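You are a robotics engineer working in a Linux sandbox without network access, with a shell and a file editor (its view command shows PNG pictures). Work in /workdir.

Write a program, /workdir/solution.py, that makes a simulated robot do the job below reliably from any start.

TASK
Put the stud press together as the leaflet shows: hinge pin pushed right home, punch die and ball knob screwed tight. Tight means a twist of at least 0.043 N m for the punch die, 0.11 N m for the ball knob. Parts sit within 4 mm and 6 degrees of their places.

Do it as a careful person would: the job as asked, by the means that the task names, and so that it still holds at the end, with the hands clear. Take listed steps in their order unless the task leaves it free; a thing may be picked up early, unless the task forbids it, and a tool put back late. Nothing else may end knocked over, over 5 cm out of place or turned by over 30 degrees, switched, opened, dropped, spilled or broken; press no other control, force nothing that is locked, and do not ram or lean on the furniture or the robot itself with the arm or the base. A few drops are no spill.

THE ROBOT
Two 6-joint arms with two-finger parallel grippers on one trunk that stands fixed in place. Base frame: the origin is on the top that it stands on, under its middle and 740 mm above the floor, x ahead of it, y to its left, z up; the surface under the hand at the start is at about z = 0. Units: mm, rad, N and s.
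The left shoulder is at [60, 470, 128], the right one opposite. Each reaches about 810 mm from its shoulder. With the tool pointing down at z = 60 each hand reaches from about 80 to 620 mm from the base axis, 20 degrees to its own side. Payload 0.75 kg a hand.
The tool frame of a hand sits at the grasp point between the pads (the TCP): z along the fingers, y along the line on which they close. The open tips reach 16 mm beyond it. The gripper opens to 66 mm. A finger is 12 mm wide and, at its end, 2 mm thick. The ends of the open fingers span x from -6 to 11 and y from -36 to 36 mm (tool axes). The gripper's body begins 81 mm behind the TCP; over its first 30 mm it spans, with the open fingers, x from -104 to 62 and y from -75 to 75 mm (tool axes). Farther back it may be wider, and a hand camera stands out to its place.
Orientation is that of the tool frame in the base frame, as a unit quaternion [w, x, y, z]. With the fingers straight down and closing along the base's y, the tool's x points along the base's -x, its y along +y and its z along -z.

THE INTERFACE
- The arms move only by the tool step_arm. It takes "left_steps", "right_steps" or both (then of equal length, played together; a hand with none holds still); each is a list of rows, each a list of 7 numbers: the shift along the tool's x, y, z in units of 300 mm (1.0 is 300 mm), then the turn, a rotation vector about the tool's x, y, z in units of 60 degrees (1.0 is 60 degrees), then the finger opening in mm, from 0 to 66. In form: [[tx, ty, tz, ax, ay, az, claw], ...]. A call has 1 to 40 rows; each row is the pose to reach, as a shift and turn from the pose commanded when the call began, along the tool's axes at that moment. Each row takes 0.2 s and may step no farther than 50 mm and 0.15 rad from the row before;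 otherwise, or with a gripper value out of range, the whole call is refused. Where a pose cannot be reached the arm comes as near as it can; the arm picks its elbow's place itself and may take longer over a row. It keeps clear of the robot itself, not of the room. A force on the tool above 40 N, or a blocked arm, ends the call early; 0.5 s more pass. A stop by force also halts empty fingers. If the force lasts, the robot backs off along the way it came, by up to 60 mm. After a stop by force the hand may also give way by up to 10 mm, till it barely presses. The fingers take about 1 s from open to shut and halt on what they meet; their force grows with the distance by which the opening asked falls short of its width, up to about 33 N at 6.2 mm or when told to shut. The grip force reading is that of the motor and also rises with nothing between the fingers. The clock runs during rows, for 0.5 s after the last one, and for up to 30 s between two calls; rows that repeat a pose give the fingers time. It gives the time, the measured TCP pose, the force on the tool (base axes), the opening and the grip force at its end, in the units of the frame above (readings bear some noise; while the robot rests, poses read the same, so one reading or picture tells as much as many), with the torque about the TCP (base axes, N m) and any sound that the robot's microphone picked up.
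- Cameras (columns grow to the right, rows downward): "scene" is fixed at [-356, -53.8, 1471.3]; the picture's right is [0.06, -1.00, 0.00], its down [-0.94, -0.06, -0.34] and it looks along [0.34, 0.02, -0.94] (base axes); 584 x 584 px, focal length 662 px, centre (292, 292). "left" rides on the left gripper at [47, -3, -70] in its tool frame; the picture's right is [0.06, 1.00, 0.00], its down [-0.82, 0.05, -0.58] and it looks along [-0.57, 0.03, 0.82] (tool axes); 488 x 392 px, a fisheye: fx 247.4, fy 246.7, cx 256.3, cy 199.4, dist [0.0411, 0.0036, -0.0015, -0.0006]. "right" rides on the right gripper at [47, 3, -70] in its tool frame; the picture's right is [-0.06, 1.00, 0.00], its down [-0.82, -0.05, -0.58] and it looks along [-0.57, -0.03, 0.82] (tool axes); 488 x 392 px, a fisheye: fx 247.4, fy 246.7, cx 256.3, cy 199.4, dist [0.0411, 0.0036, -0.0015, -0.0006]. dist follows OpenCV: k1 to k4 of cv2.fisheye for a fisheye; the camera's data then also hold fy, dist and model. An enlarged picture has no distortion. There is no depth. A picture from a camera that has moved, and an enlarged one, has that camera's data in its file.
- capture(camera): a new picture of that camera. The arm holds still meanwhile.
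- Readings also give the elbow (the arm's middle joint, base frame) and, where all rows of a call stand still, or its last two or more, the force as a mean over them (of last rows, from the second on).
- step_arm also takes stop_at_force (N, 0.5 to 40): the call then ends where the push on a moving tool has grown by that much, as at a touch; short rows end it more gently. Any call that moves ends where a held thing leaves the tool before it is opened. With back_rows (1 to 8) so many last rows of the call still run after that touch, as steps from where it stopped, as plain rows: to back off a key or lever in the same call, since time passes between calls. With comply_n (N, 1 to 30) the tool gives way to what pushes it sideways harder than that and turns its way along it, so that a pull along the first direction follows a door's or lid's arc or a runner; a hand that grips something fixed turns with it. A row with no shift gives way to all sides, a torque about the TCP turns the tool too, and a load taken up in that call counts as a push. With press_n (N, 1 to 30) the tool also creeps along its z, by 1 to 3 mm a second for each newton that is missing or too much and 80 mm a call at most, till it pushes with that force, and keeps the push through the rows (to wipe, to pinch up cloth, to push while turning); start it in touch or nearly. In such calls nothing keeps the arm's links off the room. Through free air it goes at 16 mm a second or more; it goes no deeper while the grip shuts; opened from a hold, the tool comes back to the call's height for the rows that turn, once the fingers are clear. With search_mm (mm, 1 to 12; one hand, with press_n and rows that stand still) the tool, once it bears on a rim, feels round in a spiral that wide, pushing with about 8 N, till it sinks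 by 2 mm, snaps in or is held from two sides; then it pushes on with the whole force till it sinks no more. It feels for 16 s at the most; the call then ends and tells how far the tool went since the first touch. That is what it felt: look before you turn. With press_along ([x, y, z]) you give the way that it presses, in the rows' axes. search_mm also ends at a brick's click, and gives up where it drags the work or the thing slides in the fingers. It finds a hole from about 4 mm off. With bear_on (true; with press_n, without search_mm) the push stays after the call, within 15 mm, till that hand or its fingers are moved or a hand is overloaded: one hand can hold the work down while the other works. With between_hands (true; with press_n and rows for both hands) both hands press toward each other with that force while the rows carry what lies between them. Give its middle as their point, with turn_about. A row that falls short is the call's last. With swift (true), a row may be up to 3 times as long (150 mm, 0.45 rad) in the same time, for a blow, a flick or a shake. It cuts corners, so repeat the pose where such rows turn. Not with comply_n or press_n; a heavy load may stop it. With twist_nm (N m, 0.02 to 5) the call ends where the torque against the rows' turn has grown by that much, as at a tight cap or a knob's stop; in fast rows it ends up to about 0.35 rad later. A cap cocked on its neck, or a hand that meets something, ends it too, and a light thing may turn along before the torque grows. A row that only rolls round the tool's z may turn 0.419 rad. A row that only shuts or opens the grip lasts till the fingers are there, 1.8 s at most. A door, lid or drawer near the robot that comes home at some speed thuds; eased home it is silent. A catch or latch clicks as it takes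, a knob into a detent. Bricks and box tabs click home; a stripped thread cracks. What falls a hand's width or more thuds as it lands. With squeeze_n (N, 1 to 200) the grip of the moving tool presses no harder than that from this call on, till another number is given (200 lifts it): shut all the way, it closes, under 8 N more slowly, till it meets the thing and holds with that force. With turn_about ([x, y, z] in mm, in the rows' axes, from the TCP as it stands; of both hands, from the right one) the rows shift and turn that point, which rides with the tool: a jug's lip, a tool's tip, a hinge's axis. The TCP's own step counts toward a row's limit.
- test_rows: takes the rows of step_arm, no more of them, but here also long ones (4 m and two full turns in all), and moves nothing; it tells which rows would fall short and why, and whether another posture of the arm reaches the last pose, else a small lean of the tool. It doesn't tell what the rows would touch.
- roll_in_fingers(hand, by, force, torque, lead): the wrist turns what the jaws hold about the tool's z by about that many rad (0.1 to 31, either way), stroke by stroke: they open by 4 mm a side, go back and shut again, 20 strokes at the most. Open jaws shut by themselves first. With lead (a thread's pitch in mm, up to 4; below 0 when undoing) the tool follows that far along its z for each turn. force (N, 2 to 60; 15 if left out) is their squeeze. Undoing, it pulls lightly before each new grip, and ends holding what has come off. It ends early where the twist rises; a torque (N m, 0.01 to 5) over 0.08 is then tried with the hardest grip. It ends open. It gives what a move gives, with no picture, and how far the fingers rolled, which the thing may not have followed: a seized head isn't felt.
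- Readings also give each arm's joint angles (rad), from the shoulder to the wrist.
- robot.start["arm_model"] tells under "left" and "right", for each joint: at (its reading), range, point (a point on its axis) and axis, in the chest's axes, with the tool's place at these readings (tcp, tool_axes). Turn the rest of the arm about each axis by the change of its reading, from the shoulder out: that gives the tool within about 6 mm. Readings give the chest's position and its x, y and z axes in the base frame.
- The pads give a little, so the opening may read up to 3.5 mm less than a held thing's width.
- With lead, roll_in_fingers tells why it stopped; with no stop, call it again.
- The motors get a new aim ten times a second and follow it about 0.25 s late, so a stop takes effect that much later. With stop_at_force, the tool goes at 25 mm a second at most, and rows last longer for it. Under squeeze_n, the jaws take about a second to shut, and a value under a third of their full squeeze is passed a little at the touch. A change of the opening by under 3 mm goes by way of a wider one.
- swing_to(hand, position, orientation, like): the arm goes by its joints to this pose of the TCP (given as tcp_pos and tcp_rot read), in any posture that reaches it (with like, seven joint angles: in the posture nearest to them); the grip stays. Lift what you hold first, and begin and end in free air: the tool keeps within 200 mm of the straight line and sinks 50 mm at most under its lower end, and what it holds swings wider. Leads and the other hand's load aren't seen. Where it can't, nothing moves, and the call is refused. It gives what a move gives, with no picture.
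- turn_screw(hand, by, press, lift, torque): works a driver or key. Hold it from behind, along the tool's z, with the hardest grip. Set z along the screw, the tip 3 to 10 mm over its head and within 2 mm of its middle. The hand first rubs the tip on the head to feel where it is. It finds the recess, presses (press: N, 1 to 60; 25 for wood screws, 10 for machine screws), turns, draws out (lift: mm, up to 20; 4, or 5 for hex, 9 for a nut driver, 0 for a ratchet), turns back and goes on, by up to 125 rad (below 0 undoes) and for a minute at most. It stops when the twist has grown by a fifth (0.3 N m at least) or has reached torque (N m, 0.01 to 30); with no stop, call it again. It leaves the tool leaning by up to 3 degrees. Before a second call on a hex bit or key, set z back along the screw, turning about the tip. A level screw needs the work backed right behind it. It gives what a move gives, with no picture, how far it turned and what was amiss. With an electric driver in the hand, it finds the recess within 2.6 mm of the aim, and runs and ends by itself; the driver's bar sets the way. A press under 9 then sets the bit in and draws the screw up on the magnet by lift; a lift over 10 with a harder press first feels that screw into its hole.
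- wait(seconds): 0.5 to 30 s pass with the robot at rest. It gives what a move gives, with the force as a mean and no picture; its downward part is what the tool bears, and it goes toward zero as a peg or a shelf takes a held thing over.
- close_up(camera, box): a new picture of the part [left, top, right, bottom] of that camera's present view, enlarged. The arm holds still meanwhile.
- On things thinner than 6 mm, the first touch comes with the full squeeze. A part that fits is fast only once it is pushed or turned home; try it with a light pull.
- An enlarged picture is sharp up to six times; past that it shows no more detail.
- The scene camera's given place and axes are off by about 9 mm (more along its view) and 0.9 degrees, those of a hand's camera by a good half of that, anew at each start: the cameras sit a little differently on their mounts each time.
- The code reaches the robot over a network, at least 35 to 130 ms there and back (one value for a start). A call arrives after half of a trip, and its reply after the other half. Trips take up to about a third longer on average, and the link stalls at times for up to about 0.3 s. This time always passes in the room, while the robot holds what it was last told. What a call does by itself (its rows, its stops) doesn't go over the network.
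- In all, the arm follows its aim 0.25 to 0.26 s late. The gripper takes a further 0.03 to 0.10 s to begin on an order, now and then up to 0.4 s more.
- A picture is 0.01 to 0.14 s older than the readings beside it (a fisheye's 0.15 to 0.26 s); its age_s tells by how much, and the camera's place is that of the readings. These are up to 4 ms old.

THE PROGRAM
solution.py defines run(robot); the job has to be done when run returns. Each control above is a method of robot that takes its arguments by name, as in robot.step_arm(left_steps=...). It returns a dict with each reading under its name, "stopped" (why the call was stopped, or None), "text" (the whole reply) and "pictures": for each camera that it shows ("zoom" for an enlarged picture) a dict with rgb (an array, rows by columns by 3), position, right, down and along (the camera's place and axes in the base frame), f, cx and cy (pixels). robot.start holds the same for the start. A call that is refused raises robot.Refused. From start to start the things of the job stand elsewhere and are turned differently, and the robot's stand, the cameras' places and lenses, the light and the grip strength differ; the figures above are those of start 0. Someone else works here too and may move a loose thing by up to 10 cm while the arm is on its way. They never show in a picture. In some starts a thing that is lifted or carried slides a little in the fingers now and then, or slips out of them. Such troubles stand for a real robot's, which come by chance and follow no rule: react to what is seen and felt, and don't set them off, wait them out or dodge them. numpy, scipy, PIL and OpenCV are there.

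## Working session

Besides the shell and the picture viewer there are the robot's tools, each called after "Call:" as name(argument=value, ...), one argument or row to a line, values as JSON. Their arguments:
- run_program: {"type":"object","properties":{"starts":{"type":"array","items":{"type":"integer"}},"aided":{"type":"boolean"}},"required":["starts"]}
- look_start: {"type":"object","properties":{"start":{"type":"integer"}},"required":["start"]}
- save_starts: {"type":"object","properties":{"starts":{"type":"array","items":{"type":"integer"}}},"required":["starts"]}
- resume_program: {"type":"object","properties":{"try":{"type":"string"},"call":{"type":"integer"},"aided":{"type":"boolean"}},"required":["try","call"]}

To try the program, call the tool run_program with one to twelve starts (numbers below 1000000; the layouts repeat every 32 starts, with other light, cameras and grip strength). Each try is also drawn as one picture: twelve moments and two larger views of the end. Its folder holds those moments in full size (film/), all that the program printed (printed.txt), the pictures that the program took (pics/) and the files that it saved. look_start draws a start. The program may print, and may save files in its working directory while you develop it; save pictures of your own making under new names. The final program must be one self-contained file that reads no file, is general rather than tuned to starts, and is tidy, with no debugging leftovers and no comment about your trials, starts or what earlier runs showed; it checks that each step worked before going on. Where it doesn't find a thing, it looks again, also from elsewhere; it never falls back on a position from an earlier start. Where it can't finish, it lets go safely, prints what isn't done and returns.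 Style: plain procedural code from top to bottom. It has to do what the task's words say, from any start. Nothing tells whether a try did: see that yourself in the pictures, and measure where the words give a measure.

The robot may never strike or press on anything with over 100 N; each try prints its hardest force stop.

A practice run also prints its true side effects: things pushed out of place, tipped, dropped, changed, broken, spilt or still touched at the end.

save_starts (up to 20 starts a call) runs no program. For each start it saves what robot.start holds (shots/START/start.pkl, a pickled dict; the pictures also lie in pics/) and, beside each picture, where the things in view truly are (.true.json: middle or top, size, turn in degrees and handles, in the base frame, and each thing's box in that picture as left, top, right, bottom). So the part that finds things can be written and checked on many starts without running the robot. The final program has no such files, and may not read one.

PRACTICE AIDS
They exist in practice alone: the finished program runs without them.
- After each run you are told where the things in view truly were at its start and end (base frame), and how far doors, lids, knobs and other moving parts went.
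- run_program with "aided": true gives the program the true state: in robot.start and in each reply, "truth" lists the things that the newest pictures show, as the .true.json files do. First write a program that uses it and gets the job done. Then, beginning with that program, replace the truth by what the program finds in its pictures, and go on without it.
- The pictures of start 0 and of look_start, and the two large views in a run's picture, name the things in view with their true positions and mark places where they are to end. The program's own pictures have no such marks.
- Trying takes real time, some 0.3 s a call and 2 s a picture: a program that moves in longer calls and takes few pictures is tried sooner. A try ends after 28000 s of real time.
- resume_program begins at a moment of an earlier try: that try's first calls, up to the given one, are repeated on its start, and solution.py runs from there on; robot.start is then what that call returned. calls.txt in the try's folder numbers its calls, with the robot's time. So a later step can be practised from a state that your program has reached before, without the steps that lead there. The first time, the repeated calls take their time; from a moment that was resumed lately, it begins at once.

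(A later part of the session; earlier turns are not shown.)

```bash
cd /workdir && cat src/g_sight.py src/h_search.py
```

```text
# ---------------------------------------------------------------- looking, and learning the arms' errors

CAMERA = shift(47, 0, -70) @ turn(EY, -35 * DEG) @ turn(EZ, np.pi / 2)
ARM_NOISE = np.diag([0.25] * 3 + [0.0012] * 3) ** 2
survey = SimpleNamespace(sightings=[], stands=[], doubt=np.diag(np.tile(ARM_DOUBT, 2) ** 2))


def as_view(hand, picture):
    """A picture with the posture in which it was taken."""
    arm = arms[hand]
    told = pose(np.stack([picture["right"], picture["down"], picture["along"]], 1), picture["position"])
    lens = {key: picture[key] for key in ("f", "fy", "cx", "cy", "dist", "model") if key in picture}
    if not hasattr(arm, "mount"):
        arm.mount = inv(ideal_pose(hand, arm.q)) @ pose(rotation(rotvec(told)), told[:3, 3])
        arm.lens, arm.size = lens, np.array(picture["rgb"].shape[1::-1])
    return dict(rgb=balanced(picture["rgb"], arm.greens), lens=lens, hand=hand, q=arm.q, gap=arm.gap)


def snap(hand):
    return as_view(hand, link.robot.capture(camera=hand)["pictures"][hand])


def zoom(hand, points, radius):
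    """An enlarged picture of the balls round the points."""
    arm = arms[hand]
    X = apply(inv(tool_pose(hand) @ mount_pose(hand)), np.atleast_2d(points))
    uv, reach = project(dict(lens=arm.lens), X), arm.lens["f"] * radius / norm(X)[:, None]
    low, high = (uv - reach).min(0), (uv + reach).max(0)
    half = np.clip(max(high - low) / 2, 42, 190)
    middle = np.clip((low + high) / 2, half, arm.size - half)
    box = np.round([*middle - half, *middle + half]).tolist()
    return as_view(hand, link.robot.close_up(camera=hand, box=box)["pictures"]["zoom"])


def mount_pose(hand):
    return nudge(arms[hand].mount, arms[hand].errors[-6:])


def camera_pose(view):
    return tool_pose(view["hand"], view["q"]) @ mount_pose(view["hand"])


def camera_rates(view, point):
    """The camera's pose, and how each of the arm's errors moves a point that it sees."""
    T, rates = chain_pose(view["hand"], view["q"], arms[view["hand"]].errors)
    camera = T @ mount_pose(view["hand"])
    from_camera = carry(point - camera[:3, 3])
    rates = np.hstack([carry(point - T[:3, 3]) @ rates, from_camera @ np.kron(np.eye(2), T[:3, :3])])
    both = np.zeros((6, len(survey.doubt)))
    first = HANDS.index(view["hand"]) * len(ARM_DOUBT)
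    both[:, first:first + len(ARM_DOUBT)] = rates
    return camera, both, from_camera @ ARM_NOISE @ from_camera.T


def stand_rates(index):
    """How x, y and yaw of one of the frame's stands move it."""
    rates = np.zeros((6, len(survey.doubt)))
    rates[[0, 1, 5], 2 * len(ARM_DOUBT) + 3 * index + np.arange(3)] = 1
    return rates


def new_stand(T, mm, rad):
    """Notes that the frame now stands near T."""
    survey.stands.append(np.array([T[0, 3], T[1, 3], azimuth(T[:3, 0])]))
    survey.doubt = np.pad(survey.doubt, (0, 3))
    survey.doubt[-3:, -3:] = np.diag([mm, mm, rad]) ** 2
    world["frame"] = standing(T[0, 3], T[1, 3], 0, azimuth(T[:3, 0]))


def adjust():
    """Finds the errors of both arms and the frame's stands that explain all sightings best."""
    belief = 1 / np.append(np.tile(ARM_DOUBT, 2), [100, 100, 1] * len(survey.stands)) ** 2
    for _ in range(4):
        A = np.diag(belief)
        b = -belief * np.pad(np.append(*(arms[hand].errors for hand in HANDS)), (0, 3 * len(survey.stands)))
        for seen in survey.sightings:
            x, y, yaw = survey.stands[seen["stand"]]
            T = standing(x, y, 0, yaw)
            camera, rates, noise = camera_rates(seen, T[:3, 3])
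            rates = stand_rates(seen["stand"]) - rates
            miss = offset(T, camera @ seen["pose"])
            weight = np.linalg.solve(np.eye(6) + seen["gained"] @ noise, seen["gained"])
            weight = weight / (1 + seen.get("misfit", 0) / 30)
            A, b = A + rates.T @ weight @ rates, b + rates.T @ weight @ miss
            seen["terms"] = rates, miss, weight
        survey.doubt = np.linalg.inv(A)
        step = survey.doubt @ b
        for seen in survey.sightings:
            rates, miss, weight = seen.pop("terms")
            seen["misfit"] = (miss - rates @ step) @ weight @ (miss - rates @ step)
        for hand, part in zip(HANDS, step[:2 * len(ARM_DOUBT)].reshape(2, -1)):
            arms[hand].errors = arms[hand].errors + part
        survey.stands = list(survey.stands + step[2 * len(ARM_DOUBT):].reshape(-1, 3))
    x, y, yaw = survey.stands[-1]
    world["frame"] = standing(x, y, 0, yaw)


def screens(view, skip=()):
    """What may hide a thing in the view: the fingers, what they hold, the other arm and the known things."""
    arm, solids = arms[view["hand"]], finger_solids(view["gap"])
    if arm.held and arm.held not in skip:
        solids += placed(MODELS[arm.held]["solids"], arm.grip)
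    solids = placed(solids, tool_pose(view["hand"], view["q"])) + ROOM[2:]
    for name, T in world.items():
        if name not in skip:
            solids += placed(MODELS[name]["solids"], T)
    return solids + arm_solids(other(view["hand"]), skip)


def outline_score(view, camera, tinted, model, T, shifts, reach):
    """For T moved by each shift: how much more of the tint lies just inside its outline than outside."""
    points, _, out = contour(model, apply(inv(T), camera[:3, 3]))
    every = len(points) // 100 + 1
    points, out = apply(T, points[::every]), out[::every] @ T[:3, :3].T
    sides = points + shifts[:, None] + np.reshape([-reach, reach], (2, 1, 1, 1)) * out
    uv = project(view, apply(inv(camera), sides.reshape(-1, 3)).reshape(sides.shape))
    inside, outside = sample(tinted, uv)
    return np.mean((inside - outside) * in_picture(view, uv[1]), -1)


def grid(span, pitch, T=np.eye(4)):
    """Shifts that cover a square in the xy plane of T."""
    steps = np.arange(-(span // pitch), span // pitch + 1) * pitch
    return np.stack(np.meshgrid(steps, steps, 0), -1).reshape(-1, 3) @ T[:3, :3].T


def facing(camera, point):
    """A pose whose xy plane lies across the camera's line of sight to the point."""
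    return aimed(point - camera[:3, 3], (0.3, 0.5, 0.7))


def outline_search(view, model, guesses, span):
    """Each guess shifted over the table to where its outline suits the model's tint best; the best first."""
    camera, tinted = camera_pose(view), cv2.GaussianBlur(model["tint"](view["rgb"]), (0, 0), 2.0)
    found = []
    for T in guesses:
        for shifts, reach in ((grid(span, 10), 6.3), (grid(16, 4), 4.3)):
            scores = outline_score(view, camera, tinted, model, T, shifts, reach)
            T = moved(T, *shifts[scores.argmax()])
        found.append((scores.max(), T))
    return [T for _, T in sorted(found, key=lambda item: -item[0])]


def fit_frame(view, T):
    """Fits the frame's outline in the view, starting from T. Returns a sighting."""
    camera, rates, noise = camera_rates(view, T[:3, 3])
    rates = stand_rates(len(survey.stands) - 1) - rates
    doubt = 2 * (rates @ survey.doubt @ rates.T + noise)
    middle = apply(T, (-40, 0, 100))
    spread = np.sqrt(np.trace((carry(middle - T[:3, 3]) @ doubt @ carry(middle - T[:3, 3]).T)[:3, :3]))
    if spread > 4:
        shifts = grid(min(2 * spread, 45), 3, facing(camera, middle))
        tinted = cv2.GaussianBlur(blue(view["rgb"]), (0, 0), 1.5)
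        T = moved(T, *shifts[outline_score(view, camera, tinted, FRAME_OUTLINE, T, shifts, 4).argmax()])
    reaches = [reach for reach in (11, 8, 6, 6, 4) if reach < 2 * spread + 3] + [3, 2.5, 1.5]
    T, gained, share = fit_edges([view], [camera], [screens(view, ["frame"])], FRAME_OUTLINE, T, doubt, reaches)
    miss = offset(world["frame"], T)
    surprise = miss @ gained @ np.linalg.solve(np.eye(6) + doubt @ gained, miss)
    return dict(hand=view["hand"], q=view["q"], pose=inv(camera) @ T, gained=gained, share=share,
                stand=len(survey.stands) - 1, good=share > 0.6 and surprise < 25)


def sight_frame(view):
    """Learns from the frame's outline in the view. Tells whether it was where it should be."""
    seen = fit_frame(view, world["frame"])
    if seen["good"]:
        survey.sightings.append(seen)
        adjust()
    return seen["good"]


def search_frame(view, guesses, span):
    """Looks for the frame round the guesses and, if it is there, takes that as its stand."""
    new_stand(guesses[0], 20, 0.12)
    fits = []
    for T in outline_search(view, FRAME_OUTLINE, guesses, span)[:6]:
        world["frame"] = T
        fits.append((fit_frame(view, T), T))
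    seen, T = max(fits, key=lambda fit: fit[0]["share"] * fit[0]["good"])
    survey.stands[-1][:] = T[0, 3], T[1, 3], azimuth(T[:3, 0])
    if seen["good"] and seen["share"] > 0.7:
        survey.sightings.append(seen)
        adjust()
        return True
    del world["frame"]
    return False


def viewpoints(hand, target, distances, elevations, count=300, above=6.0):
    """Random tool poses whose camera shows the target so many degrees above its axis, and what each costs."""
    dice = link.dice
    rise = dice.uniform(*elevations, count) * DEG
    away = heading(dice.uniform(-np.pi, np.pi, count)) * np.cos(rise)[:, None] + np.outer(np.sin(rise), EZ)
    away[:, :2] += 0.3 * unit(SHOULDER[hand] - target)[..., :2] * np.cos(rise)[:, None]
    eyes = target + unit(away) * dice.uniform(*distances, (count, 1))
    poses = aimed(target - eyes, dice.normal(size=(count, 3)), eyes) @ turn(EX, -above * DEG) @ inv(CAMERA)
    cost = rate_poses(hand, poses[:, None], surroundings(hand), load=load_of(hand), want=30, need=20)
    cost += 1.5 * np.abs(rough_joints(hand, poses) - arms[hand].q).max(1)
    return poses[np.isfinite(cost)], cost[np.isfinite(cost)]


def study_frame(hand, count):
    """Looks at the frame from the sides that tell most about the arm's errors. Tells how often it fitted."""
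    fitted = 0
    for _ in range(count):
        middle = apply(world["frame"], (-40, 0, 100))
        poses, cost = viewpoints(hand, middle, (230, 300), (10, 65))
        for i, T in enumerate(poses):
            _, rates, noise = camera_rates(dict(hand=hand, q=rough_joints(hand, T)), middle)
            rates = stand_rates(len(survey.stands) - 1) - rates
            cost[i] -= 2.5 * np.linalg.slogdet(rates @ survey.doubt @ rates.T + 2 * noise)[1]
        go_to_best(hand, poses, cost, rest=2)
        fitted += sight_frame(snap(hand))
    return fitted


def find_frame(hand):
    """Looks at the middle of the table, from one side after another, until the frame is found."""
    world.pop("frame", None)
    guesses = standing(200, 0, 0, np.arange(0, 360, 10) * DEG) @ inv(FRAME_MIDDLE)
    for _ in range(6):
        go_to_best(hand, *viewpoints(hand, np.array([200, 0, 90]), (330, 380), (30, 50)), rest=2)
        if search_frame(snap(hand), guesses, 140):
            return
    raise Setback("the frame was not found")


def find_leaflet():
    """Finds the leaflet's stand, so that the arms can keep clear of it."""
    model, guesses = MODELS["leaflet"], standing(350, 0, 0, np.arange(-20, 21, 4) * DEG)
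    doubt = np.diag([10, 10, 1, 0.005, 0.005, 0.05]) ** 2
    for hand in HANDS * 3:
        poses, cost = viewpoints(hand, np.array([400, 0, 120]), (400, 480), (30, 60), 600, 12)
        go_to_best(hand, poses, cost + 0.05 * np.abs((poses @ CAMERA)[:, :2, 3] - (80, 0)).sum(1), rest=2)
        view = snap(hand)
        park(hand)
        fits = [fit_edges([view], [camera_pose(view)], [screens(view)], model, T, doubt, (12, 8, 6, 4, 3), 1.5)
                for T in outline_search(view, model, guesses, 170)[:3]]
        T, _, share = max(fits, key=lambda fit: fit[2])
        if share > 0.6:
            world["leaflet"] = T
            return
    raise Setback("the leaflet was not found")


# ---------------------------------------------------------------- finding things

CELL = 2.4
PLAN_X, PLAN_Y = np.arange(-140, 480, CELL), np.arange(-450, 480, CELL)
SWEEP_ABOVE, SWEEP_WIDTH = 19.0, 0.48
SURE = 0.6


def sight_worth(sight):
    """How much a view is worth for a spot on the table, by its steepness and nearness."""
    return ramp(unit(sight)[..., 2], 0.5, 0.8) * ramp(norm(sight), 560, 300)


def sweep(hand, views, centre):
    """Looks down on the part of the table round the centre that the views show least."""
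    spots = np.stack(np.meshgrid(PLAN_X[15:-45:6], PLAN_Y[15:-10:6], 12), -1).reshape(-1, 3)
    solids = ROOM[2:] + [solid for name, T in world.items() for solid in placed(MODELS[name]["solids"], T)]
    spots = spots[distance_to(solids, spots, 10) > 1]
    need = 0.06 + 0.94 * ramp(norm(spots[:, :2] - centre[:2]), 290, 120)
    for view in views:
        camera = camera_pose(view)
        shown = in_picture(view, project(view, apply(inv(camera), spots)), 15)
        shown &= ray_depth(screens(view), camera[:3, 3], spots) > 1
        need *= 1 - 0.75 * shown * sight_worth(camera[:3, 3] - spots)
    targets = spots[link.dice.choice(len(spots), 400, p=need ** 2 / np.sum(need ** 2))]
    poses, cost = viewpoints(hand, targets, (260, 320), (58, 88), 400, SWEEP_ABOVE)
    poses, cost = poses[np.argsort(cost)[:60]], np.sort(cost)[:60]
    axes, gain = poses @ CAMERA @ turn(EX, SWEEP_ABOVE * DEG), []
    for axis in axes:
        X = apply(inv(axis), spots)
        shown = (np.abs(X[:, :2]).max(1) < SWEEP_WIDTH * X[:, 2]) & (ray_depth(solids, axis[:3, 3], spots) > 1)
        gain.append(np.sum(need ** 2 * shown * sight_worth(axis[:3, 3] - spots)))
    best = go_to_best(hand, poses, cost - 25 * np.array(gain) / max(gain, default=1), opening=66, rest=2)
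    views.append(zoom(hand, apply(axes[best], 300 * EZ), 300 * SWEEP_WIDTH))


def unexplained(view, name):
    """A coarse picture of how far the view is free, and a mask without the edges of known things."""
    rows, columns = view["rgb"].shape[:2]
    uv = np.stack(np.meshgrid(np.arange(0, columns, 4), np.arange(0, rows, 4)), -1)
    camera, solids = camera_pose(view), screens(view, [name])
    eye = camera[:3, 3]
    depth = ray_depth(solids, eye, apply(camera, pixel_rays(view, uv).reshape(-1, 3))).reshape(uv.shape[:2])
    heed = np.ones((rows, columns), np.float32)
    for known, T in world.items():
        if known != name:
            points, along, _ = contour(MODELS[known], apply(inv(T), eye))
            shown = ray_depth(solids, eye, apply(T, points)) > 0.98
            strokes = points[shown, None] + np.array([[-2.5], [2.5]]) * along[shown, None]
            strokes = project(view, apply(inv(camera) @ T, strokes))
            cv2.polylines(heed, np.int32(strokes[np.abs(strokes).max((1, 2)) < 999].round()), False, 0, 4)
    return np.minimum(depth, 3000).astype(np.float32), heed


def plan(views, masks, height, colours):
    """What the views agree on at this height: twelve layers of level edges, and one for each colour."""
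    points = np.stack(np.meshgrid(PLAN_X, PLAN_Y, height), -1).reshape(len(PLAN_Y), -1, 3)
    total = np.zeros((12 + len(colours), *points.shape[:2]), np.float32)
    weights = np.full(points.shape[:2], 0.3, np.float32)
    for view, (depth, heed) in zip(views, masks):
        camera = camera_pose(view)
        uv, sight = project(view, apply(inv(camera), points)), camera[:3, 3] - points
        weight = sight_worth(sight) * in_picture(view, uv) * (sample(depth, uv / 4) > norm(sight) - 8)
        rows, columns = np.nonzero(weight)
        if len(rows):
            rows, columns = slice(rows.min(), rows.max() + 1), slice(columns.min(), columns.max() + 1)
            uv, weight = uv[rows, columns], weight[rows, columns]
            uv = cv2.warpAffine(uv, 2 * np.eye(2, 3), (2 * uv.shape[1], 2 * len(uv)), borderMode=cv2.BORDER_REPLICATE)
            rgb = sample(cv2.blur(view["rgb"], (3, 3)), uv)
            total[:12, rows, columns] += edge_layers(rgb, 2, sample(heed, uv))[:, ::2, ::2] * weight
            for layer, (colour, _) in zip(total[12:], colours):
                layer[rows, columns] += colour(rgb[::2, ::2]) * weight
            weights[rows, columns] += weight
    return np.pad(total / weights, ((0, 0), (100, 100), (100, 100)))


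def ground_heights(skip):
    """The height of the known things over each cell of the plan."""
    cells = np.stack(np.meshgrid(PLAN_X, PLAN_Y, 0), -1).reshape(-1, 3)
    depth = ray_depth(obstacles(skip, False), 1e6 * EZ, cells)
    return np.float32(1e6 * (1 - depth)).reshape(len(PLAN_Y), -1)


def plan_search(name, views, rests, heights, count):
    """The likeliest poses of a thing, with their scores: one of its `rests`, on ground of one of the heights."""
    model, masks, plans = MODELS[name], [unexplained(view, name) for view in views], {}
    colours = model.get("colours", [])
    ground, reach = ground_heights([name]), 2 * round(0.6 * model["radius"] / CELL) + 1
    lowest, highest = cv2.erode(ground, np.ones((3, 3))), cv2.dilate(ground, np.ones((reach, reach)))

    def lookup(point, layer):
        height = 4 + 6 * round((point[2] - 4) / 6)
        if height not in plans:
            plans[height] = plan(views, masks, height, colours)
        row, column = 100 + round(point[1] / CELL), 100 + round(point[0] / CELL)
        return plans[height][layer, row:row + len(PLAN_Y), column:column + len(PLAN_X)]

    best, which = np.zeros(ground.shape), np.zeros(ground.shape, int)
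    poses = [(moved(T, z=height), height) for height in heights for T in rests]
    for index, (T, height) in enumerate(poses):
        points, along, out = contour(model, apply(inv(T), 1e5 * EZ))
        zone = np.searchsorted([top for _, top in colours], points[:, 2])
        points, along, out = apply(T, points), along @ T[:3, :3].T, out @ T[:3, :3].T
        keep = np.flatnonzero((np.abs(along[:, 2]) < 0.9) & (points[:, 2] < 110 + height))
        keep = keep[np.argsort(azimuth(points[keep] - points[keep].mean(0)))][::len(keep) // 60 + 1]
        sectors = [np.mean([lookup(points[i], layer_of(out[i])) for i in part], 0) for part in np.array_split(keep, 6)]
        score = np.mean(np.sqrt(np.maximum(sectors, 0)), 0) ** 2
        for k in set(zone[keep]) if colours else ():
            score *= 0.1 + 0.9 * np.mean([lookup(points[i] - 3 * out[i], 12 + k) for i in keep[zone[keep] == k][::3]], 0)
        score *= (lowest < height + 3) & (highest > height - 3)
        which[score > best] = index
        best = np.maximum(best, score)
    peaks = np.argwhere(best >= cv2.dilate(best, np.ones((7, 7))))
    peaks = peaks[np.argsort(-best[tuple(peaks.T)])[:count]]
    return [(best[j, i], moved(poses[which[j, i]][0], PLAN_X[i], PLAN_Y[j])) for j, i in peaks]


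def outline_match(view, camera, solids, model, T, shifts, mm):
    """For T moved by each shift: the sum of the edges within so many mm of its outline, and their count."""
    eye, back = camera[:3, 3], inv(camera)
    scale = min(1.0, round(2 / (mm * pixels_per_mm(view, camera, apply(T, model["middle"]))), 1) or 0.1)
    if scale not in view.setdefault("layers", {}):
        small = cv2.resize(view["rgb"], None, fx=scale, fy=scale, interpolation=cv2.INTER_AREA)
        view["layers"][scale] = edge_layers(small, 2)
    layers = view["layers"][scale]
    points, along, _ = contour(model, apply(inv(T), eye))
    every = len(points) // 120 + 1
    points, along = apply(T, points[::every]), along[::every] @ T[:3, :3].T
    uv = project(view, apply(back, points))
    keep = in_picture(view, uv) & (ray_depth(solids, eye, points) > 0.98)
    layer = (layer_of(project(view, apply(back, points + along)) - uv)[keep] + 6) % 12
    uv = project(view, apply(back, (points[keep] + shifts[:, None]).reshape(-1, 3))).reshape(len(shifts), -1, 2)
    at = np.clip((uv + 0.5) * scale, 0, np.array(layers.shape[:0:-1]) - 1).astype(int)
    return np.sum(layers[layer, at[..., 1], at[..., 0]], 1), keep.sum()


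def home_in(name, views, guesses, shifts, doubt, cameras=None, slack=1.0):
    """Fits a thing in the views, from the best of all guesses and shifts. Returns its pose and the share found."""
    model, cameras = MODELS[name], cameras or [camera_pose(view) for view in views]
    solids, starts = [screens(view, [name]) for view in views], []
    for T in guesses:
        sums, counts = zip(*(outline_match(*seen, model, T, shifts, 1.6) for seen in zip(views, cameras, solids)))
        scores = np.sum(sums, 0) / (sum(counts) + 20) * (1 - 0.01 * norm(shifts))
        starts.append((scores.max(), moved(T, *shifts[scores.argmax()])))
    fits = [fit_edges(views, cameras, solids, model, T, doubt, (2.5, 1.8, 1.2, 0.8, 0.6), slack, guesses[0])
            for _, T in sorted(starts, key=lambda start: -start[0])[:3]]
    T, _, share = max(fits, key=lambda fit: fit[2])
    return T, share


def resting(name, tilt, height, step=360):
    """Poses of a thing tilted about its y with its middle over the origin, turned in steps of so many degrees."""
    T = turn(EY, tilt * DEG) @ shift(*-MODELS[name]["middle"])
    return list(shift(0, 0, height) @ turn(EZ, np.arange(0, 360, step) * DEG) @ T)


# How each thing rests, on ground of which heights.
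RESTS = {"die tray": (list(turn(EZ, np.arange(0, 360, 4) * DEG)), [0]),
         "lever tray": (list(turn(EZ, np.arange(0, 360, 4) * DEG)), [0]),
         "lever": (resting("lever", 0, 5, 3), [18]), "ram": ([np.eye(4)], [0, 6]), "punch": (resting("punch", 180, 15.5), [0, 6]),
         "cup": ([shift(0, 0, -15)], [46]), "spring": ([np.eye(4)], [46]), "knob": ([shift(0, 0, 15)], [0, 6]),
         "pin": (resting("pin", 87, 7, 12), [0, 6, 10])}


def rest_doubt(name):
    """How far a thing that was seen roughly may be from where it seemed to be."""
    lean = 0.15 if name == "pin" else 0.004
    return np.diag([4, 4, 3 if name == "pin" else 1.2, lean, lean, 0.12]) ** 2


def near_poses(name, T):
    """T and the same turned a little about the thing's middle."""
    middle = pose(p=apply(T, MODELS[name]["middle"]))
    yaws = (0, -2, 2) if MODELS[name]["radius"] > 80 else (0, -6, 6) if abs(T[2, 2]) < 0.7 else (0,)
    tilts = (0, -12, 12) if name == "pin" else (0,)
    level = unit(np.cross(EZ, T[:3, 2]))
    return [middle @ turn(EZ, yaw * DEG) @ turn(level, tilt * DEG) @ inv(middle) @ T for yaw in yaws for tilt in tilts]


def showing(views, name, T, count):
    """The views that show the most of a thing at T."""
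    rim, worth = apply(T, MODELS[name]["edges"][::len(MODELS[name]["edges"]) // 40 + 1, :3]), []
    for view in views:
        camera = camera_pose(view)
        shown = in_picture(view, project(view, apply(inv(camera), rim)))
        shown &= ray_depth(screens(view, [name]), camera[:3, 3], rim) > 0.98
        worth.append(shown.mean() * np.sqrt(pixels_per_mm(view, camera, rim.mean(0))))
    return [views[i] for i in np.argsort(worth)[::-1][:count] if worth[i] > 0.3 * max(worth)]


def spot(name, views, rests, heights):
    """Where the views show a thing: the candidates with their scores, the best first."""
    found = []
    for score, T in plan_search(name, views, rests, heights, 1 if "tray" in name else 5):
        best = showing(views, name, T, 4)
        if score > 0.04 and best:
            T, share = home_in(name, best, near_poses(name, T), grid(4, 1.3), rest_doubt(name))
            found.append((score * share ** 2, score, share, T))
    return sorted(found, key=lambda item: -item[0])


def go_and_see(hand, points, distances, elevations, skip=(), earlier=(), apart=45):
    """Takes the camera to where it sees the points best, so many degrees away from the earlier views."""
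    middle = np.mean(points, 0)
    poses, cost = viewpoints(hand, middle, distances, elevations, 500, 14)
    eyes, solids = (poses @ CAMERA)[:, :3, 3], surroundings(hand, ["table", *skip])
    for view in earlier:
        along = np.abs(unit(eyes - middle) @ unit(camera_pose(view)[:3, 3] - middle))
        cost += 30 * ramp(np.arccos(along), apart * DEG, 0)
    order = np.argsort(cost)[:80]
    hidden = np.array([np.mean(ray_depth(solids, eyes[i], points) < 0.99) for i in order])
    go_to_best(hand, poses[order], cost[order] + 40 * hidden, rest=2)


def look_closely(hand, name, T):
    """Looks at a thing from two sides and notes its pose. Tells whether it was there, near T."""
    model, views = MODELS[name], []
    middle, radius = apply(T, model["middle"]), model["radius"] + 18
    axis = apply(T, np.outer(np.linspace(0.1, 1.9, 7), model["middle"]))
    near = max(165, 2 * radius)
    for _ in range(2):
        go_and_see(hand, axis + 4 * EZ, (near, near + 45), (35, 88), [name], views)
        views.append(zoom(hand, middle, radius))
    T, share = home_in(name, views, near_poses(name, T), grid(8, 1.3), rest_doubt(name))
    if share > SURE:
        world[name] = T
    return share > SURE


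def seek(hand, names, centre):
    """Looks over the table round the centre until it has found the things."""
    views, tried = [], []
    for count in range(14):
        sweep(hand, views, centre)
        for name in [name for name in names if name not in world and count >= 2]:
            for _, score, share, T in spot(name, views, *RESTS[name])[:2]:
                middle = apply(T, MODELS[name]["middle"])
                if share > SURE and score > 0.15:
                    world[name] = T
                    centre = middle if "tray" in name else centre
                elif share > 0.45 and count >= 4 and all(n != name or norm(middle - p) > 12 for n, p in tried):
                    tried.append((name, middle))
                    look_closely(hand, name, T)
                if name in world:
                    break
            if name not in world and "tray" in name:
                break
        if all(name in world for name in names):
            return
    raise Setback("not found: " + ", ".join(name for name in names if name not in world))
```

```bash
cd /workdir && cat src/i_hold.py src/j_frame.py dev/harness.py
```

```text
# ---------------------------------------------------------------- taking and holding

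def round_grasps(height, leans, short):
    """Tool poses in a round part's axes: at that height on its axis, leaning from it by each angle.

    A lean above 0 has the camera on the upper side. The TCP stays `short` mm before the axis.
    """
    return shift(0, 0, height) @ turn(EY, np.pi + np.asarray(leans) * DEG) @ shift(0, 0, -short)


def approach(tools):
    """Each tool pose with the poses that lead up to it."""
    return np.stack([tools, back(tools, 20), back(tools, 45)], 1)


def choose_grasp(hand, name, grasps, opening, width, place, ways=(0,), skip=(), spins=SPINS, T=None):
    """The tool pose in which to take a part, so that it can also be brought to its place.

    `place` is where the part has to go, from each of the `ways` (mm along its axis).
    """
    solids, later = surroundings(hand, [name]), obstacles([name, *skip])
    best, best_cost = None, np.inf
    for grasp in grasps:
        tools = (world[name] if T is None else T) @ spins @ grasp
        cost = rate_poses(hand, approach(tools), solids, opening, want=8, need=0.5)
        if cost.min() < best_cost:
            tools_there = place @ spins[:, None] @ shift(0, 0, np.array(ways)) @ grasp
            cost += rate_poses(hand, tools_there, later, width + 8, want=8, need=0.5).min()
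        if cost.min() < best_cost:
            best, best_cost = tools[cost.argmin()], cost.min()
    return best, best_cost


def reach_in(hand, tool):
    """Brings the open fingers from just before a tool pose to it."""
    slide(hand, back(tool, 8), 10)
    settle(hand, back(tool, 8), 1.2, 3)
    slide(hand, tool, 4)
    settle(hand, tool, 1.0, 3)


def take(hand, name, tool, opening):
    """Closes the fingers on a part at this tool pose, after a last look at it."""
    arm, model, T = arms[hand], MODELS[name], world[name]
    travel(hand, back(tool, 45), opening=opening)
    settle(hand, back(tool, 45), 2.5, 2)
    view = zoom(hand, apply(T, model["middle"]), model["radius"] + 12)
    shifts = grid(7, 1, facing(camera_pose(view), T[:3, 3]))
    seen, share = home_in(name, [view], [T], shifts, np.diag([2.5, 2.5, 1.2, 0.004, 0.004, 0.03]) ** 2, slack=0.3)
    if share < 0.45:
        del world[name]
        raise Setback(f"the {name} is not where it was")
    tool, world[name] = seen @ inv(T) @ tool, seen
    reach_in(hand, tool)
    before = tool_pose(hand)
    drive(hand, [], 0, rest=1)
    arm.held, arm.grip = name, inv(before) @ world.pop(name)
    arm.grip[1, 3] = 0


def held_pose(hand):
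    return tool_pose(hand) @ arms[hand].grip


def anchored(view, name):
    """The camera's pose as the edges of a known thing in the view tell it, and the share of them found."""
    camera, T = camera_pose(view), world[name]
    aim = apply(camera, pixel_rays(view, np.array(view["rgb"].shape[1::-1]) / 2))
    doubt = np.diag([2.0] * 3 + [0.003] * 3) ** 2
    seen, share = home_in(name, [view], [T], grid(4, 0.8, facing(camera, aim)), doubt, slack=0.01)
    return T @ inv(seen) @ camera, share


def gauge(hand, views, anchor):
    """Measures in the views where the held part is, against a thing that stands fast. Tells the share found."""
    arm, tool = arms[hand], tool_pose(hand)
    cameras, shares = zip(*(anchored(view, anchor) for view in views))
    axes = carry(tool[:3, :3] @ arm.grip[:3, 3]) @ np.kron(np.eye(2), tool[:3, :3])
    doubt = axes @ np.diag([2.5, 1.5, 2.5, 0.02, 0.1, 0.02]) ** 2 @ axes.T
    pivot = tool @ shift(0, 0, 8)
    guesses = pivot @ turn(EY, np.array([0, -5, 5]) * DEG) @ inv(pivot) @ tool @ arm.grip
    shifts = np.vstack([grid(4, 1.3, tool @ SIDEWAYS) + y * tool[:3, 1] for y in (-1.3, 0, 1.3)])
    T, share = home_in(arm.held, views, guesses, shifts, doubt, list(cameras), slack=0.15)
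    arm.grip = inv(tool) @ T
    return share, list(cameras)


def tool_for(hand, place, gap=0.0):
    """The tool pose that has the held round part at its place, drawn back along its axis by the gap."""
    T = aimed(place[:3, 2], held_pose(hand)[:3, 0], place[:3, 3])
    return T @ shift(0, 0, gap) @ inv(arms[hand].grip)


def bring(hand, place, gap, ways, skip=()):
    """Carries the held round part to a gap before its place, spun so that the hand has room along the `ways`."""
    arm = arms[hand]
    tools = place @ SPINS[:, None] @ shift(0, 0, np.array([gap, *ways])) @ inv(arm.grip)
    cost = rate_poses(hand, tools, surroundings(hand, skip), arm.gap + 8, want=10, need=0)
    go_to_best(hand, tools[:, 0], cost)


def let_go(hand, opening):
    """Takes the strain off the arm, opens the fingers and draws them back."""
    arm = arms[hand]
    slide(hand, tool_pose(hand), 5, lean=True)
    if arm.held:
        world[arm.held], arm.held = held_pose(hand), None
    set_fingers(hand, opening)
    slide(hand, back(tool_pose(hand), 40), 8)


def line_up(hand, place, gap, mouth, anchor="frame", radius=38):
    """Holds the part a gap before its place, as both hands' cameras see it. `mouth` is where it goes in."""
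    arm, watcher = arms[hand], other(hand)
    settle(hand, tool_for(hand, place, gap), 1.5, 3, pivot=arm.grip)
    own = dict(hand=hand, q=arm.q)
    points = mouth + np.outer([2, 6, 12, 20], place[:3, 2])
    go_and_see(watcher, points, (130, 190), (5, 35), [arm.held], [own], 80)
    for _ in range(3):
        views = [zoom(side, points[1], radius) for side in (hand, watcher)]
        gauge(hand, views, anchor)
        target = tool_for(hand, place, gap)
        miss = offset(held_pose(hand), target @ arm.grip)
        settle(hand, target, 0.5, 5, 1 - 0.7 * np.abs(place[:3, 2]), arm.grip)
        if norm(miss[:3]) < 2.5 and norm(miss[3:]) < 0.04:
            return


def gap_left(hand, place):
    """How far the held part is from its place, along the place's axis."""
    return apply(inv(place), held_pose(hand)[:3, 3])[2]


def feel_in(hand, place, force=5, width=5):
    """Presses the held part toward its place and feels round for the hole."""
    along = -place[:3, 2] @ tool_pose(hand)[:3, :3]
    drive(hand, [], rest=8, press_n=force, press_along=along.tolist(), search_mm=width)


# ---------------------------------------------------------------- setting the frame to rights

# The frame is too heavy to lift. It is slid to where both hands reach all of it, and turned about its pivot.
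WORK_YAW, WORK_SPOT = -50 * DEG, np.array([180.0, 15.0, 0.0])
PIVOT = shift(-48, 0, 0)
SPANNER_PLAY = 51 * DEG


def footprint(yaws):
    """Points on the rim of the frame's foot, from its pivot, at each of the yaws."""
    rim = FRAME_OUTLINE["edges"][:, :3]
    return apply(turn(EZ, yaws) @ inv(PIVOT), rim[rim[:, 2] < 5][::3] * (1, 1, 0) + 6 * EZ).reshape(-1, 3)


def plan_frame():
    """Where the frame's pivot should go, by what angle to turn it there, and the loose parts in the way."""
    here, yaw = (world["frame"] @ PIVOT)[:3, 3], azimuth(world["frame"][:3, 0])
    loose = [name for name in ("ram", "punch", "pin", "knob") if name in world]
    fixed = obstacles(["frame", "table", *loose])
    short, plans = wrap(WORK_YAW - yaw), []
    for angle in (short, short - 2 * np.pi * np.sign(short)):
        swept = footprint(yaw + np.linspace(0, angle, int(abs(angle) / 0.15) + 2))
        for spot_ in [here, *(WORK_SPOT + grid(50, 10))]:
            way = [footprint(yaw) + here + (spot_ - here) * share for share in (0.3, 0.6)]
            points = np.vstack([swept + spot_] + way)
            cost = 60 * ramp(distance_to(fixed, swept + spot_, 25).min(), 22, -8) ** 2 + 1.5 * abs(angle)
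            cost += 8 * (norm(spot_ - WORK_SPOT) / 40) ** 2 + 0.05 * norm(spot_ - here) + 4 * (norm(spot_ - here) > 0)
            blocking = [name for name in loose
                        if distance_to(placed(MODELS[name]["solids"], world[name]), points, 20).min() < 16]
            plans.append((cost + 12 * len(blocking), spot_, angle, blocking, points))
    return min(plans, key=lambda plan_: plan_[0])[1:]


def refind_frame(hand, guess):
    """Finds the frame again near the guess, after it has moved."""
    guesses = guess @ PIVOT @ turn(EZ, np.arange(-32, 33, 8) * DEG) @ inv(PIVOT)
    for _ in range(3):
        world["frame"] = guess
        go_to_best(hand, *viewpoints(hand, apply(guess, (-40, 0, 100)), (260, 320), (25, 55)), rest=2)
        del world["frame"]
        if search_frame(snap(hand), guesses, 40):
            return
    find_frame(hand)


def turn_frame(angle):
    """Turns the frame on the spot, with the open fingers as a spanner across its arm."""
    pivot = world["frame"] @ PIVOT
    hand = min(HANDS, key=lambda side: norm(SHOULDER[side] - pivot[:3, 3]))
    roll = angle + np.sign(angle) * SPANNER_PLAY
    tools = pivot @ shift(0, 0, 147) @ turn(EZ, np.array([0, np.pi])) @ turn(EX, np.pi)
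    ends = rough_joints(hand, tools)[:, 5, None] - [0, roll]
    tool = tools[go_to_best(hand, back(tools, 45), np.abs(ends).max(1), opening=66)]
    settle(hand, back(tool, 45), 2, 3)
    slide(hand, tool, 10)
    for part in np.linspace(0, roll, int(abs(roll) / 0.9) + 2)[1:]:
        sunk = tool[2, 3] + tool_pose(hand, arms[hand].goal)[2, 3] - tool_pose(hand)[2, 3]
        slide(hand, moved(tool, z=max(sunk - tool[2, 3], -10)) @ turn(EZ, -part), 15, lean=True)
    slide(hand, tool_pose(hand) @ turn(EZ, np.sign(angle) * (SPANNER_PLAY - 0.05)), 15)
    guess = standing(*tool_pose(hand)[:2, 3], 0, azimuth(pivot[:3, 0]) + angle) @ inv(PIVOT)
    slide(hand, back(tool_pose(hand), 45), 10)
    refind_frame(hand, guess)
    park(hand)


def drag_frame(way):
    """Slides the frame by its anvil, low enough not to tip it."""
    tools = (world["frame"] @ SPINS[:, None] @ round_grasps(27, [-45, -55], 9)).reshape(-1, 4, 4)
    costs = {}
    for hand in HANDS:
        costs[hand] = rate_poses(hand, approach(tools), surroundings(hand), 56, want=8, need=0.5)
        costs[hand] += rate_poses(hand, approach(moved(tools, *way)), surroundings(hand, ["frame"]), 56, need=3)
        costs[hand] += 0.2 * np.abs(tools[:, :3, 1] @ way)
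    hand = min(HANDS, key=lambda side: costs[side].min())
    tool = tools[go_to_best(hand, back(tools, 45), costs[hand], opening=56)]
    settle(hand, back(tool, 45), 2.5, 2)
    reach_in(hand, tool)
    drive(hand, [], 0, rest=1)
    start = aim = tool_pose(hand)
    for _ in range(10):
        left = way - (tool_pose(hand) - start)[:3, 3] * (1, 1, 0)
        if norm(left) < 6 or norm((aim - tool_pose(hand))[:3, 3]) > 70 or arms[hand].gap < 30:
            break
        aim = moved(aim, *unit(left) * min(norm(left) + 4, 20))
        if slide(hand, aim, 5, lean=True)["stopped"]:
            break
    gone = (tool_pose(hand) - start)[:3, 3] * (1, 1, 0)
    guess = moved(world["frame"] @ turn(EZ, 0.0075 * gone @ world["frame"][:3, 1]), *gone)
    let_go(hand, 56)
    refind_frame(hand, guess)
    park(hand)


def set_frame():
    """Brings the frame to its working stand."""
    for _ in range(8):
        spot_, angle, blocking, _ = plan_frame()
        way = spot_ - (world["frame"] @ PIVOT)[:3, 3]
        if blocking:
            raise Setback(f"in the way: {blocking}")
        elif norm(way) > 14:
            drag_frame(way)
        elif abs(angle) > 7 * DEG:
            turn_frame(np.clip(angle, -1.8, 1.8))
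        else:
            return

import sys,traceback
DEV=SimpleNamespace(n=0,t=0,truth={},views=[],last=None,t0=time.time())
def log(*a):
    with open('log.txt','a') as f: print(f'[{DEV.n} {DEV.t:.0f}s]',*[np.round(x,2) if isinstance(x,(float,np.floating)) else x for x in a],file=f)
NAMES={'stud press frame':'frame','cup die':'cup','return spring':'spring','press lever':'lever','hinge pin':'pin','punch die':'punch','ball knob':'knob','stud press leaflet':'leaflet'}
def _note(r):
    for t in r.get('truth') or []: DEV.truth[NAMES.get(t['name'],t['name'])]=t
    if 't' in r: DEV.t=r['t']
    DEV.last=r
def extra(r): return [l for l in r['text'].split('\n') if l and not l.startswith(('left_','right_','chest','t:','left joints','right joints'))]
class Proxy:
    def __init__(s,r): s.r=r; s.start=r.start; s.Refused=r.Refused; _note(r.start)
    def __getattr__(s,k):
        def f(**kw):
            DEV.n+=1; r=getattr(s.r,k)(**kw); _note(r)
            if 'left_tcp_pos' in r:
                with open('moves.pkl','ab') as f: pickle.dump((DEV.n,k,kw,{a:b for a,b in r.items() if a not in('pictures','truth','text')}),f)
            if k not in('capture','close_up') and (extra(r) or r.get('stopped')): log('   >',k,{a:b for a,b in kw.items() if 'steps' not in a},r.get('stopped'),extra(r))
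            return r
        return f
_as_view=as_view
def as_view(hand,picture):
    v=_as_view(hand,picture); v['n']=DEV.n
    os.makedirs('views',exist_ok=True)
    pickle.dump(dict(v,rgb=picture['rgb'],truth=dict(DEV.truth),world=dict(world),arms={h:dict(vars(a)) for h,a in arms.items()}),open(f'views/{DEV.n:04d}.pkl','wb'))
    return v
def checkpoint(tag,**more):
    pickle.dump(dict(n=DEV.n,arms={h:vars(a) for h,a in arms.items()},world=world,survey=vars(survey),truth=DEV.truth,more=more,job=vars(job) if 'job' in globals() else {}),open(f'cp_{tag}.pkl','wb')); log('CHECKPOINT',tag,'call',DEV.n,'real',round(time.time()-DEV.t0))
def restore(path):
    d=pickle.load(open(path,'rb')); DEV.n=d['n']; DEV.truth=d['truth']
    for h in HANDS: vars(arms[h]).update(d['arms'][h])
    world.clear(); world.update(d['world']); vars(survey).update(d['survey'])
    if 'job' in globals(): vars(job).update(d['job'])
    return d['more']
def begin(robot):
    link.robot=Proxy(robot)
    if 'left_tcp_pos' in robot.start: take_readings(robot.start)
def truth(*names):
    link.robot.capture(camera='scene'); F=world.get('frame',np.eye(4))
    log('TRUTH',[(n,DEV.truth[n]['centre'],'in frame',apply(inv(F),DEV.truth[n]['centre']).round(1).tolist(),DEV.truth[n]['yaw'],DEV.truth[n]['tilt']) for n in names if n in DEV.truth])
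def st(h,tag='',ref=None):
    a=arms[h]; T=tool_pose(h); F=world['frame']
    log(tag,h[0],'tcp(frame)',apply(inv(F),T[:3,3]).round(1),'lag',(offset(T,tool_pose(h,a.goal))*[1,1,1,57,57,57]).round(1),'F',(a.force@F[:3,:3]).round(1),'T',(a.torque@F[:3,:3]).round(2),'gap',a.gap,a.squeeze)
def true_frame():
    t=DEV.truth['frame']; return standing(*t['centre'][:2],0,(t['yaw']-90)*DEG)@inv(FRAME_MIDDLE)
def truth_world(hand,names=None):
    S=SHOULDER[hand]; a=azimuth((world['frame']@FRAME_MIDDLE)[:3,3]-S)-azimuth(np.array(DEV.truth['frame']['centre'])-S)
    M=shift(*S)@turn(EZ,a)@shift(*-S)
    for n,t in DEV.truth.items():
        if n=='frame' or (names and n not in names): continue
        c=t['centre']; y=t['yaw']*DEG
        if n in('die tray','lever tray'): T=standing(c[0],c[1],0,y+np.pi/2)
        elif n=='leaflet': T=standing(c[0],c[1],0,y+np.pi/2)@shift(-96,0,0)
        elif n=='lever': T=standing(c[0],c[1],23,y-np.pi/2)@shift(-95,-2.5,0)@turn(EZ,-18*DEG)
        elif n=='knob': T=shift(c[0],c[1],c[2]-1)
        elif n=='pin': T=standing(*c,y)@turn(EX,t['tilt']*DEG)@shift(0,0,-28)
        else: T=standing(c[0],c[1],t['foot_top_z'][0])
        world[n]=M@T
def watch(h,point,elev=(5,25),dist=(150,220),r=50,direction=None):
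    poses,cost=viewpoints(h,point,dist,elev,600,14)
    eyes=(poses@CAMERA)[:,:3,3]; S=surroundings(h,['table'])
    for i,e in enumerate(eyes):
        if (ray_depth(S,e,point+np.array([[0,0,0],[0,0,10],[0,0,-5.]]))<1-22/norm(e-point)).any(): cost[i]+=50
        if direction is not None: cost[i]+=20*angle_between(e-point,direction)
    go_to_best(h,poses,cost,rest=2); return peek(h,point,r)
def peek(h,point,r=50):
    return zoom(h,point,r)
def start(robot,cp=None):
    begin(robot)
    S=pickle.load(open(os.path.dirname(cp)+'/lens.pkl','rb')) if cp else {h:{k:v for k,v in robot.start['pictures'][h].items() if k!='rgb'} for h in HANDS}
    DEV.lens=S; pickle.dump(S,open('lens.pkl','wb'))
    if cp:
        m=restore(cp)
        for h in HANDS: arms[h].lens,arms[h].size={k:S[h][k] for k in ("f", "fy", "cx", "cy", "dist", "model")},np.array([488,392])
        return m
    for h in HANDS: as_view(h,robot.start['pictures'][h])
def report(h):
    log(h,'offs',(arms[h].errors[JOINT_LINKS]*57.3).round(2),'mount',(arms[h].errors[-6:]*[1,1,1,57,57,57]).round(1),'frame err',(offset(true_frame(),world['frame'])[[0,1,5]]*[1,1,57]).round(1) if 'frame' in DEV.truth else '',[(round(float(s['share']),2),round(float(s['misfit']),1)) for s in survey.sightings if s['hand']==h])

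def traced(name,fmt=lambda r,*a,**k: r):
    f=globals()[name]
    def g(*a,**k):
        r=f(*a,**k); log(name,fmt(r,*a,**k)); return r
    globals()[name]=g
traced('spot',lambda r,n,*a,**k:(n,[(round(float(x[1]),2),round(float(x[2]),2),apply(x[3],MODELS[n]['middle']).round().tolist()) for x in r[:2]]))
traced('look_closely',lambda r,h,n,*a:(n,r))
traced('search_frame',lambda r,*a:(r,round(float(survey.sightings[-1]['share']),2) if r else ''))
def compare(*names):
    link.robot.capture(camera='scene')
    for n in names or world:
        if n in DEV.truth and n in world: log('  cmp',n,(apply(world[n],MODELS[n]['middle'])-DEV.truth[n]['centre']).round(1),'yaw',round(azimuth(world[n][:3,0])/DEG),DEV.truth[n]['yaw'])

_home_in=home_in
def home_in(name,views,guesses,shifts,doubt,cameras=None,slack=1.0):
    T,sh=_home_in(name,views,guesses,shifts,doubt,cameras,slack)
    if len(views)<=2:
        log('     fit',name,[v['n'] for v in views],round(float(sh),2),'moved',(offset(guesses[0],T)*[1,1,1,57,57,57]).round(1))
        os.makedirs('fits',exist_ok=True)
        for v,c in zip(views,cameras or [camera_pose(v) for v in views]): cv2.imwrite(f'fits/{v["n"]:04d}_{name}.png',draw(v,c,[(MODELS[name],T)],1,scr=screens(v,[name])))
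    return T,sh
def rel(*names):
    link.robot.capture(camera='scene'); F=true_frame(); t=DEV.truth
    log('   TRUE frame',t['frame']['centre'],t['frame']['yaw']-90,t['frame']['tilt'],[(n,apply(inv(F),t[n]['centre']).round(1).tolist(),t[n]['yaw'],t[n]['tilt']) for n in names if n in t])
def hp(h,tag=''):
    T=inv(world['frame'])@held_pose(h); a=arms[h]; F=world['frame']
    log(tag,a.held,'at',T[:3,3].round(2),'axis',T[:3,2].round(3),'lag',(offset(tool_pose(h),tool_pose(h,a.goal))[:3]@F[:3,:3]).round(1),'F',(a.force@F[:3,:3]).round(1),'gap',a.gap)
```

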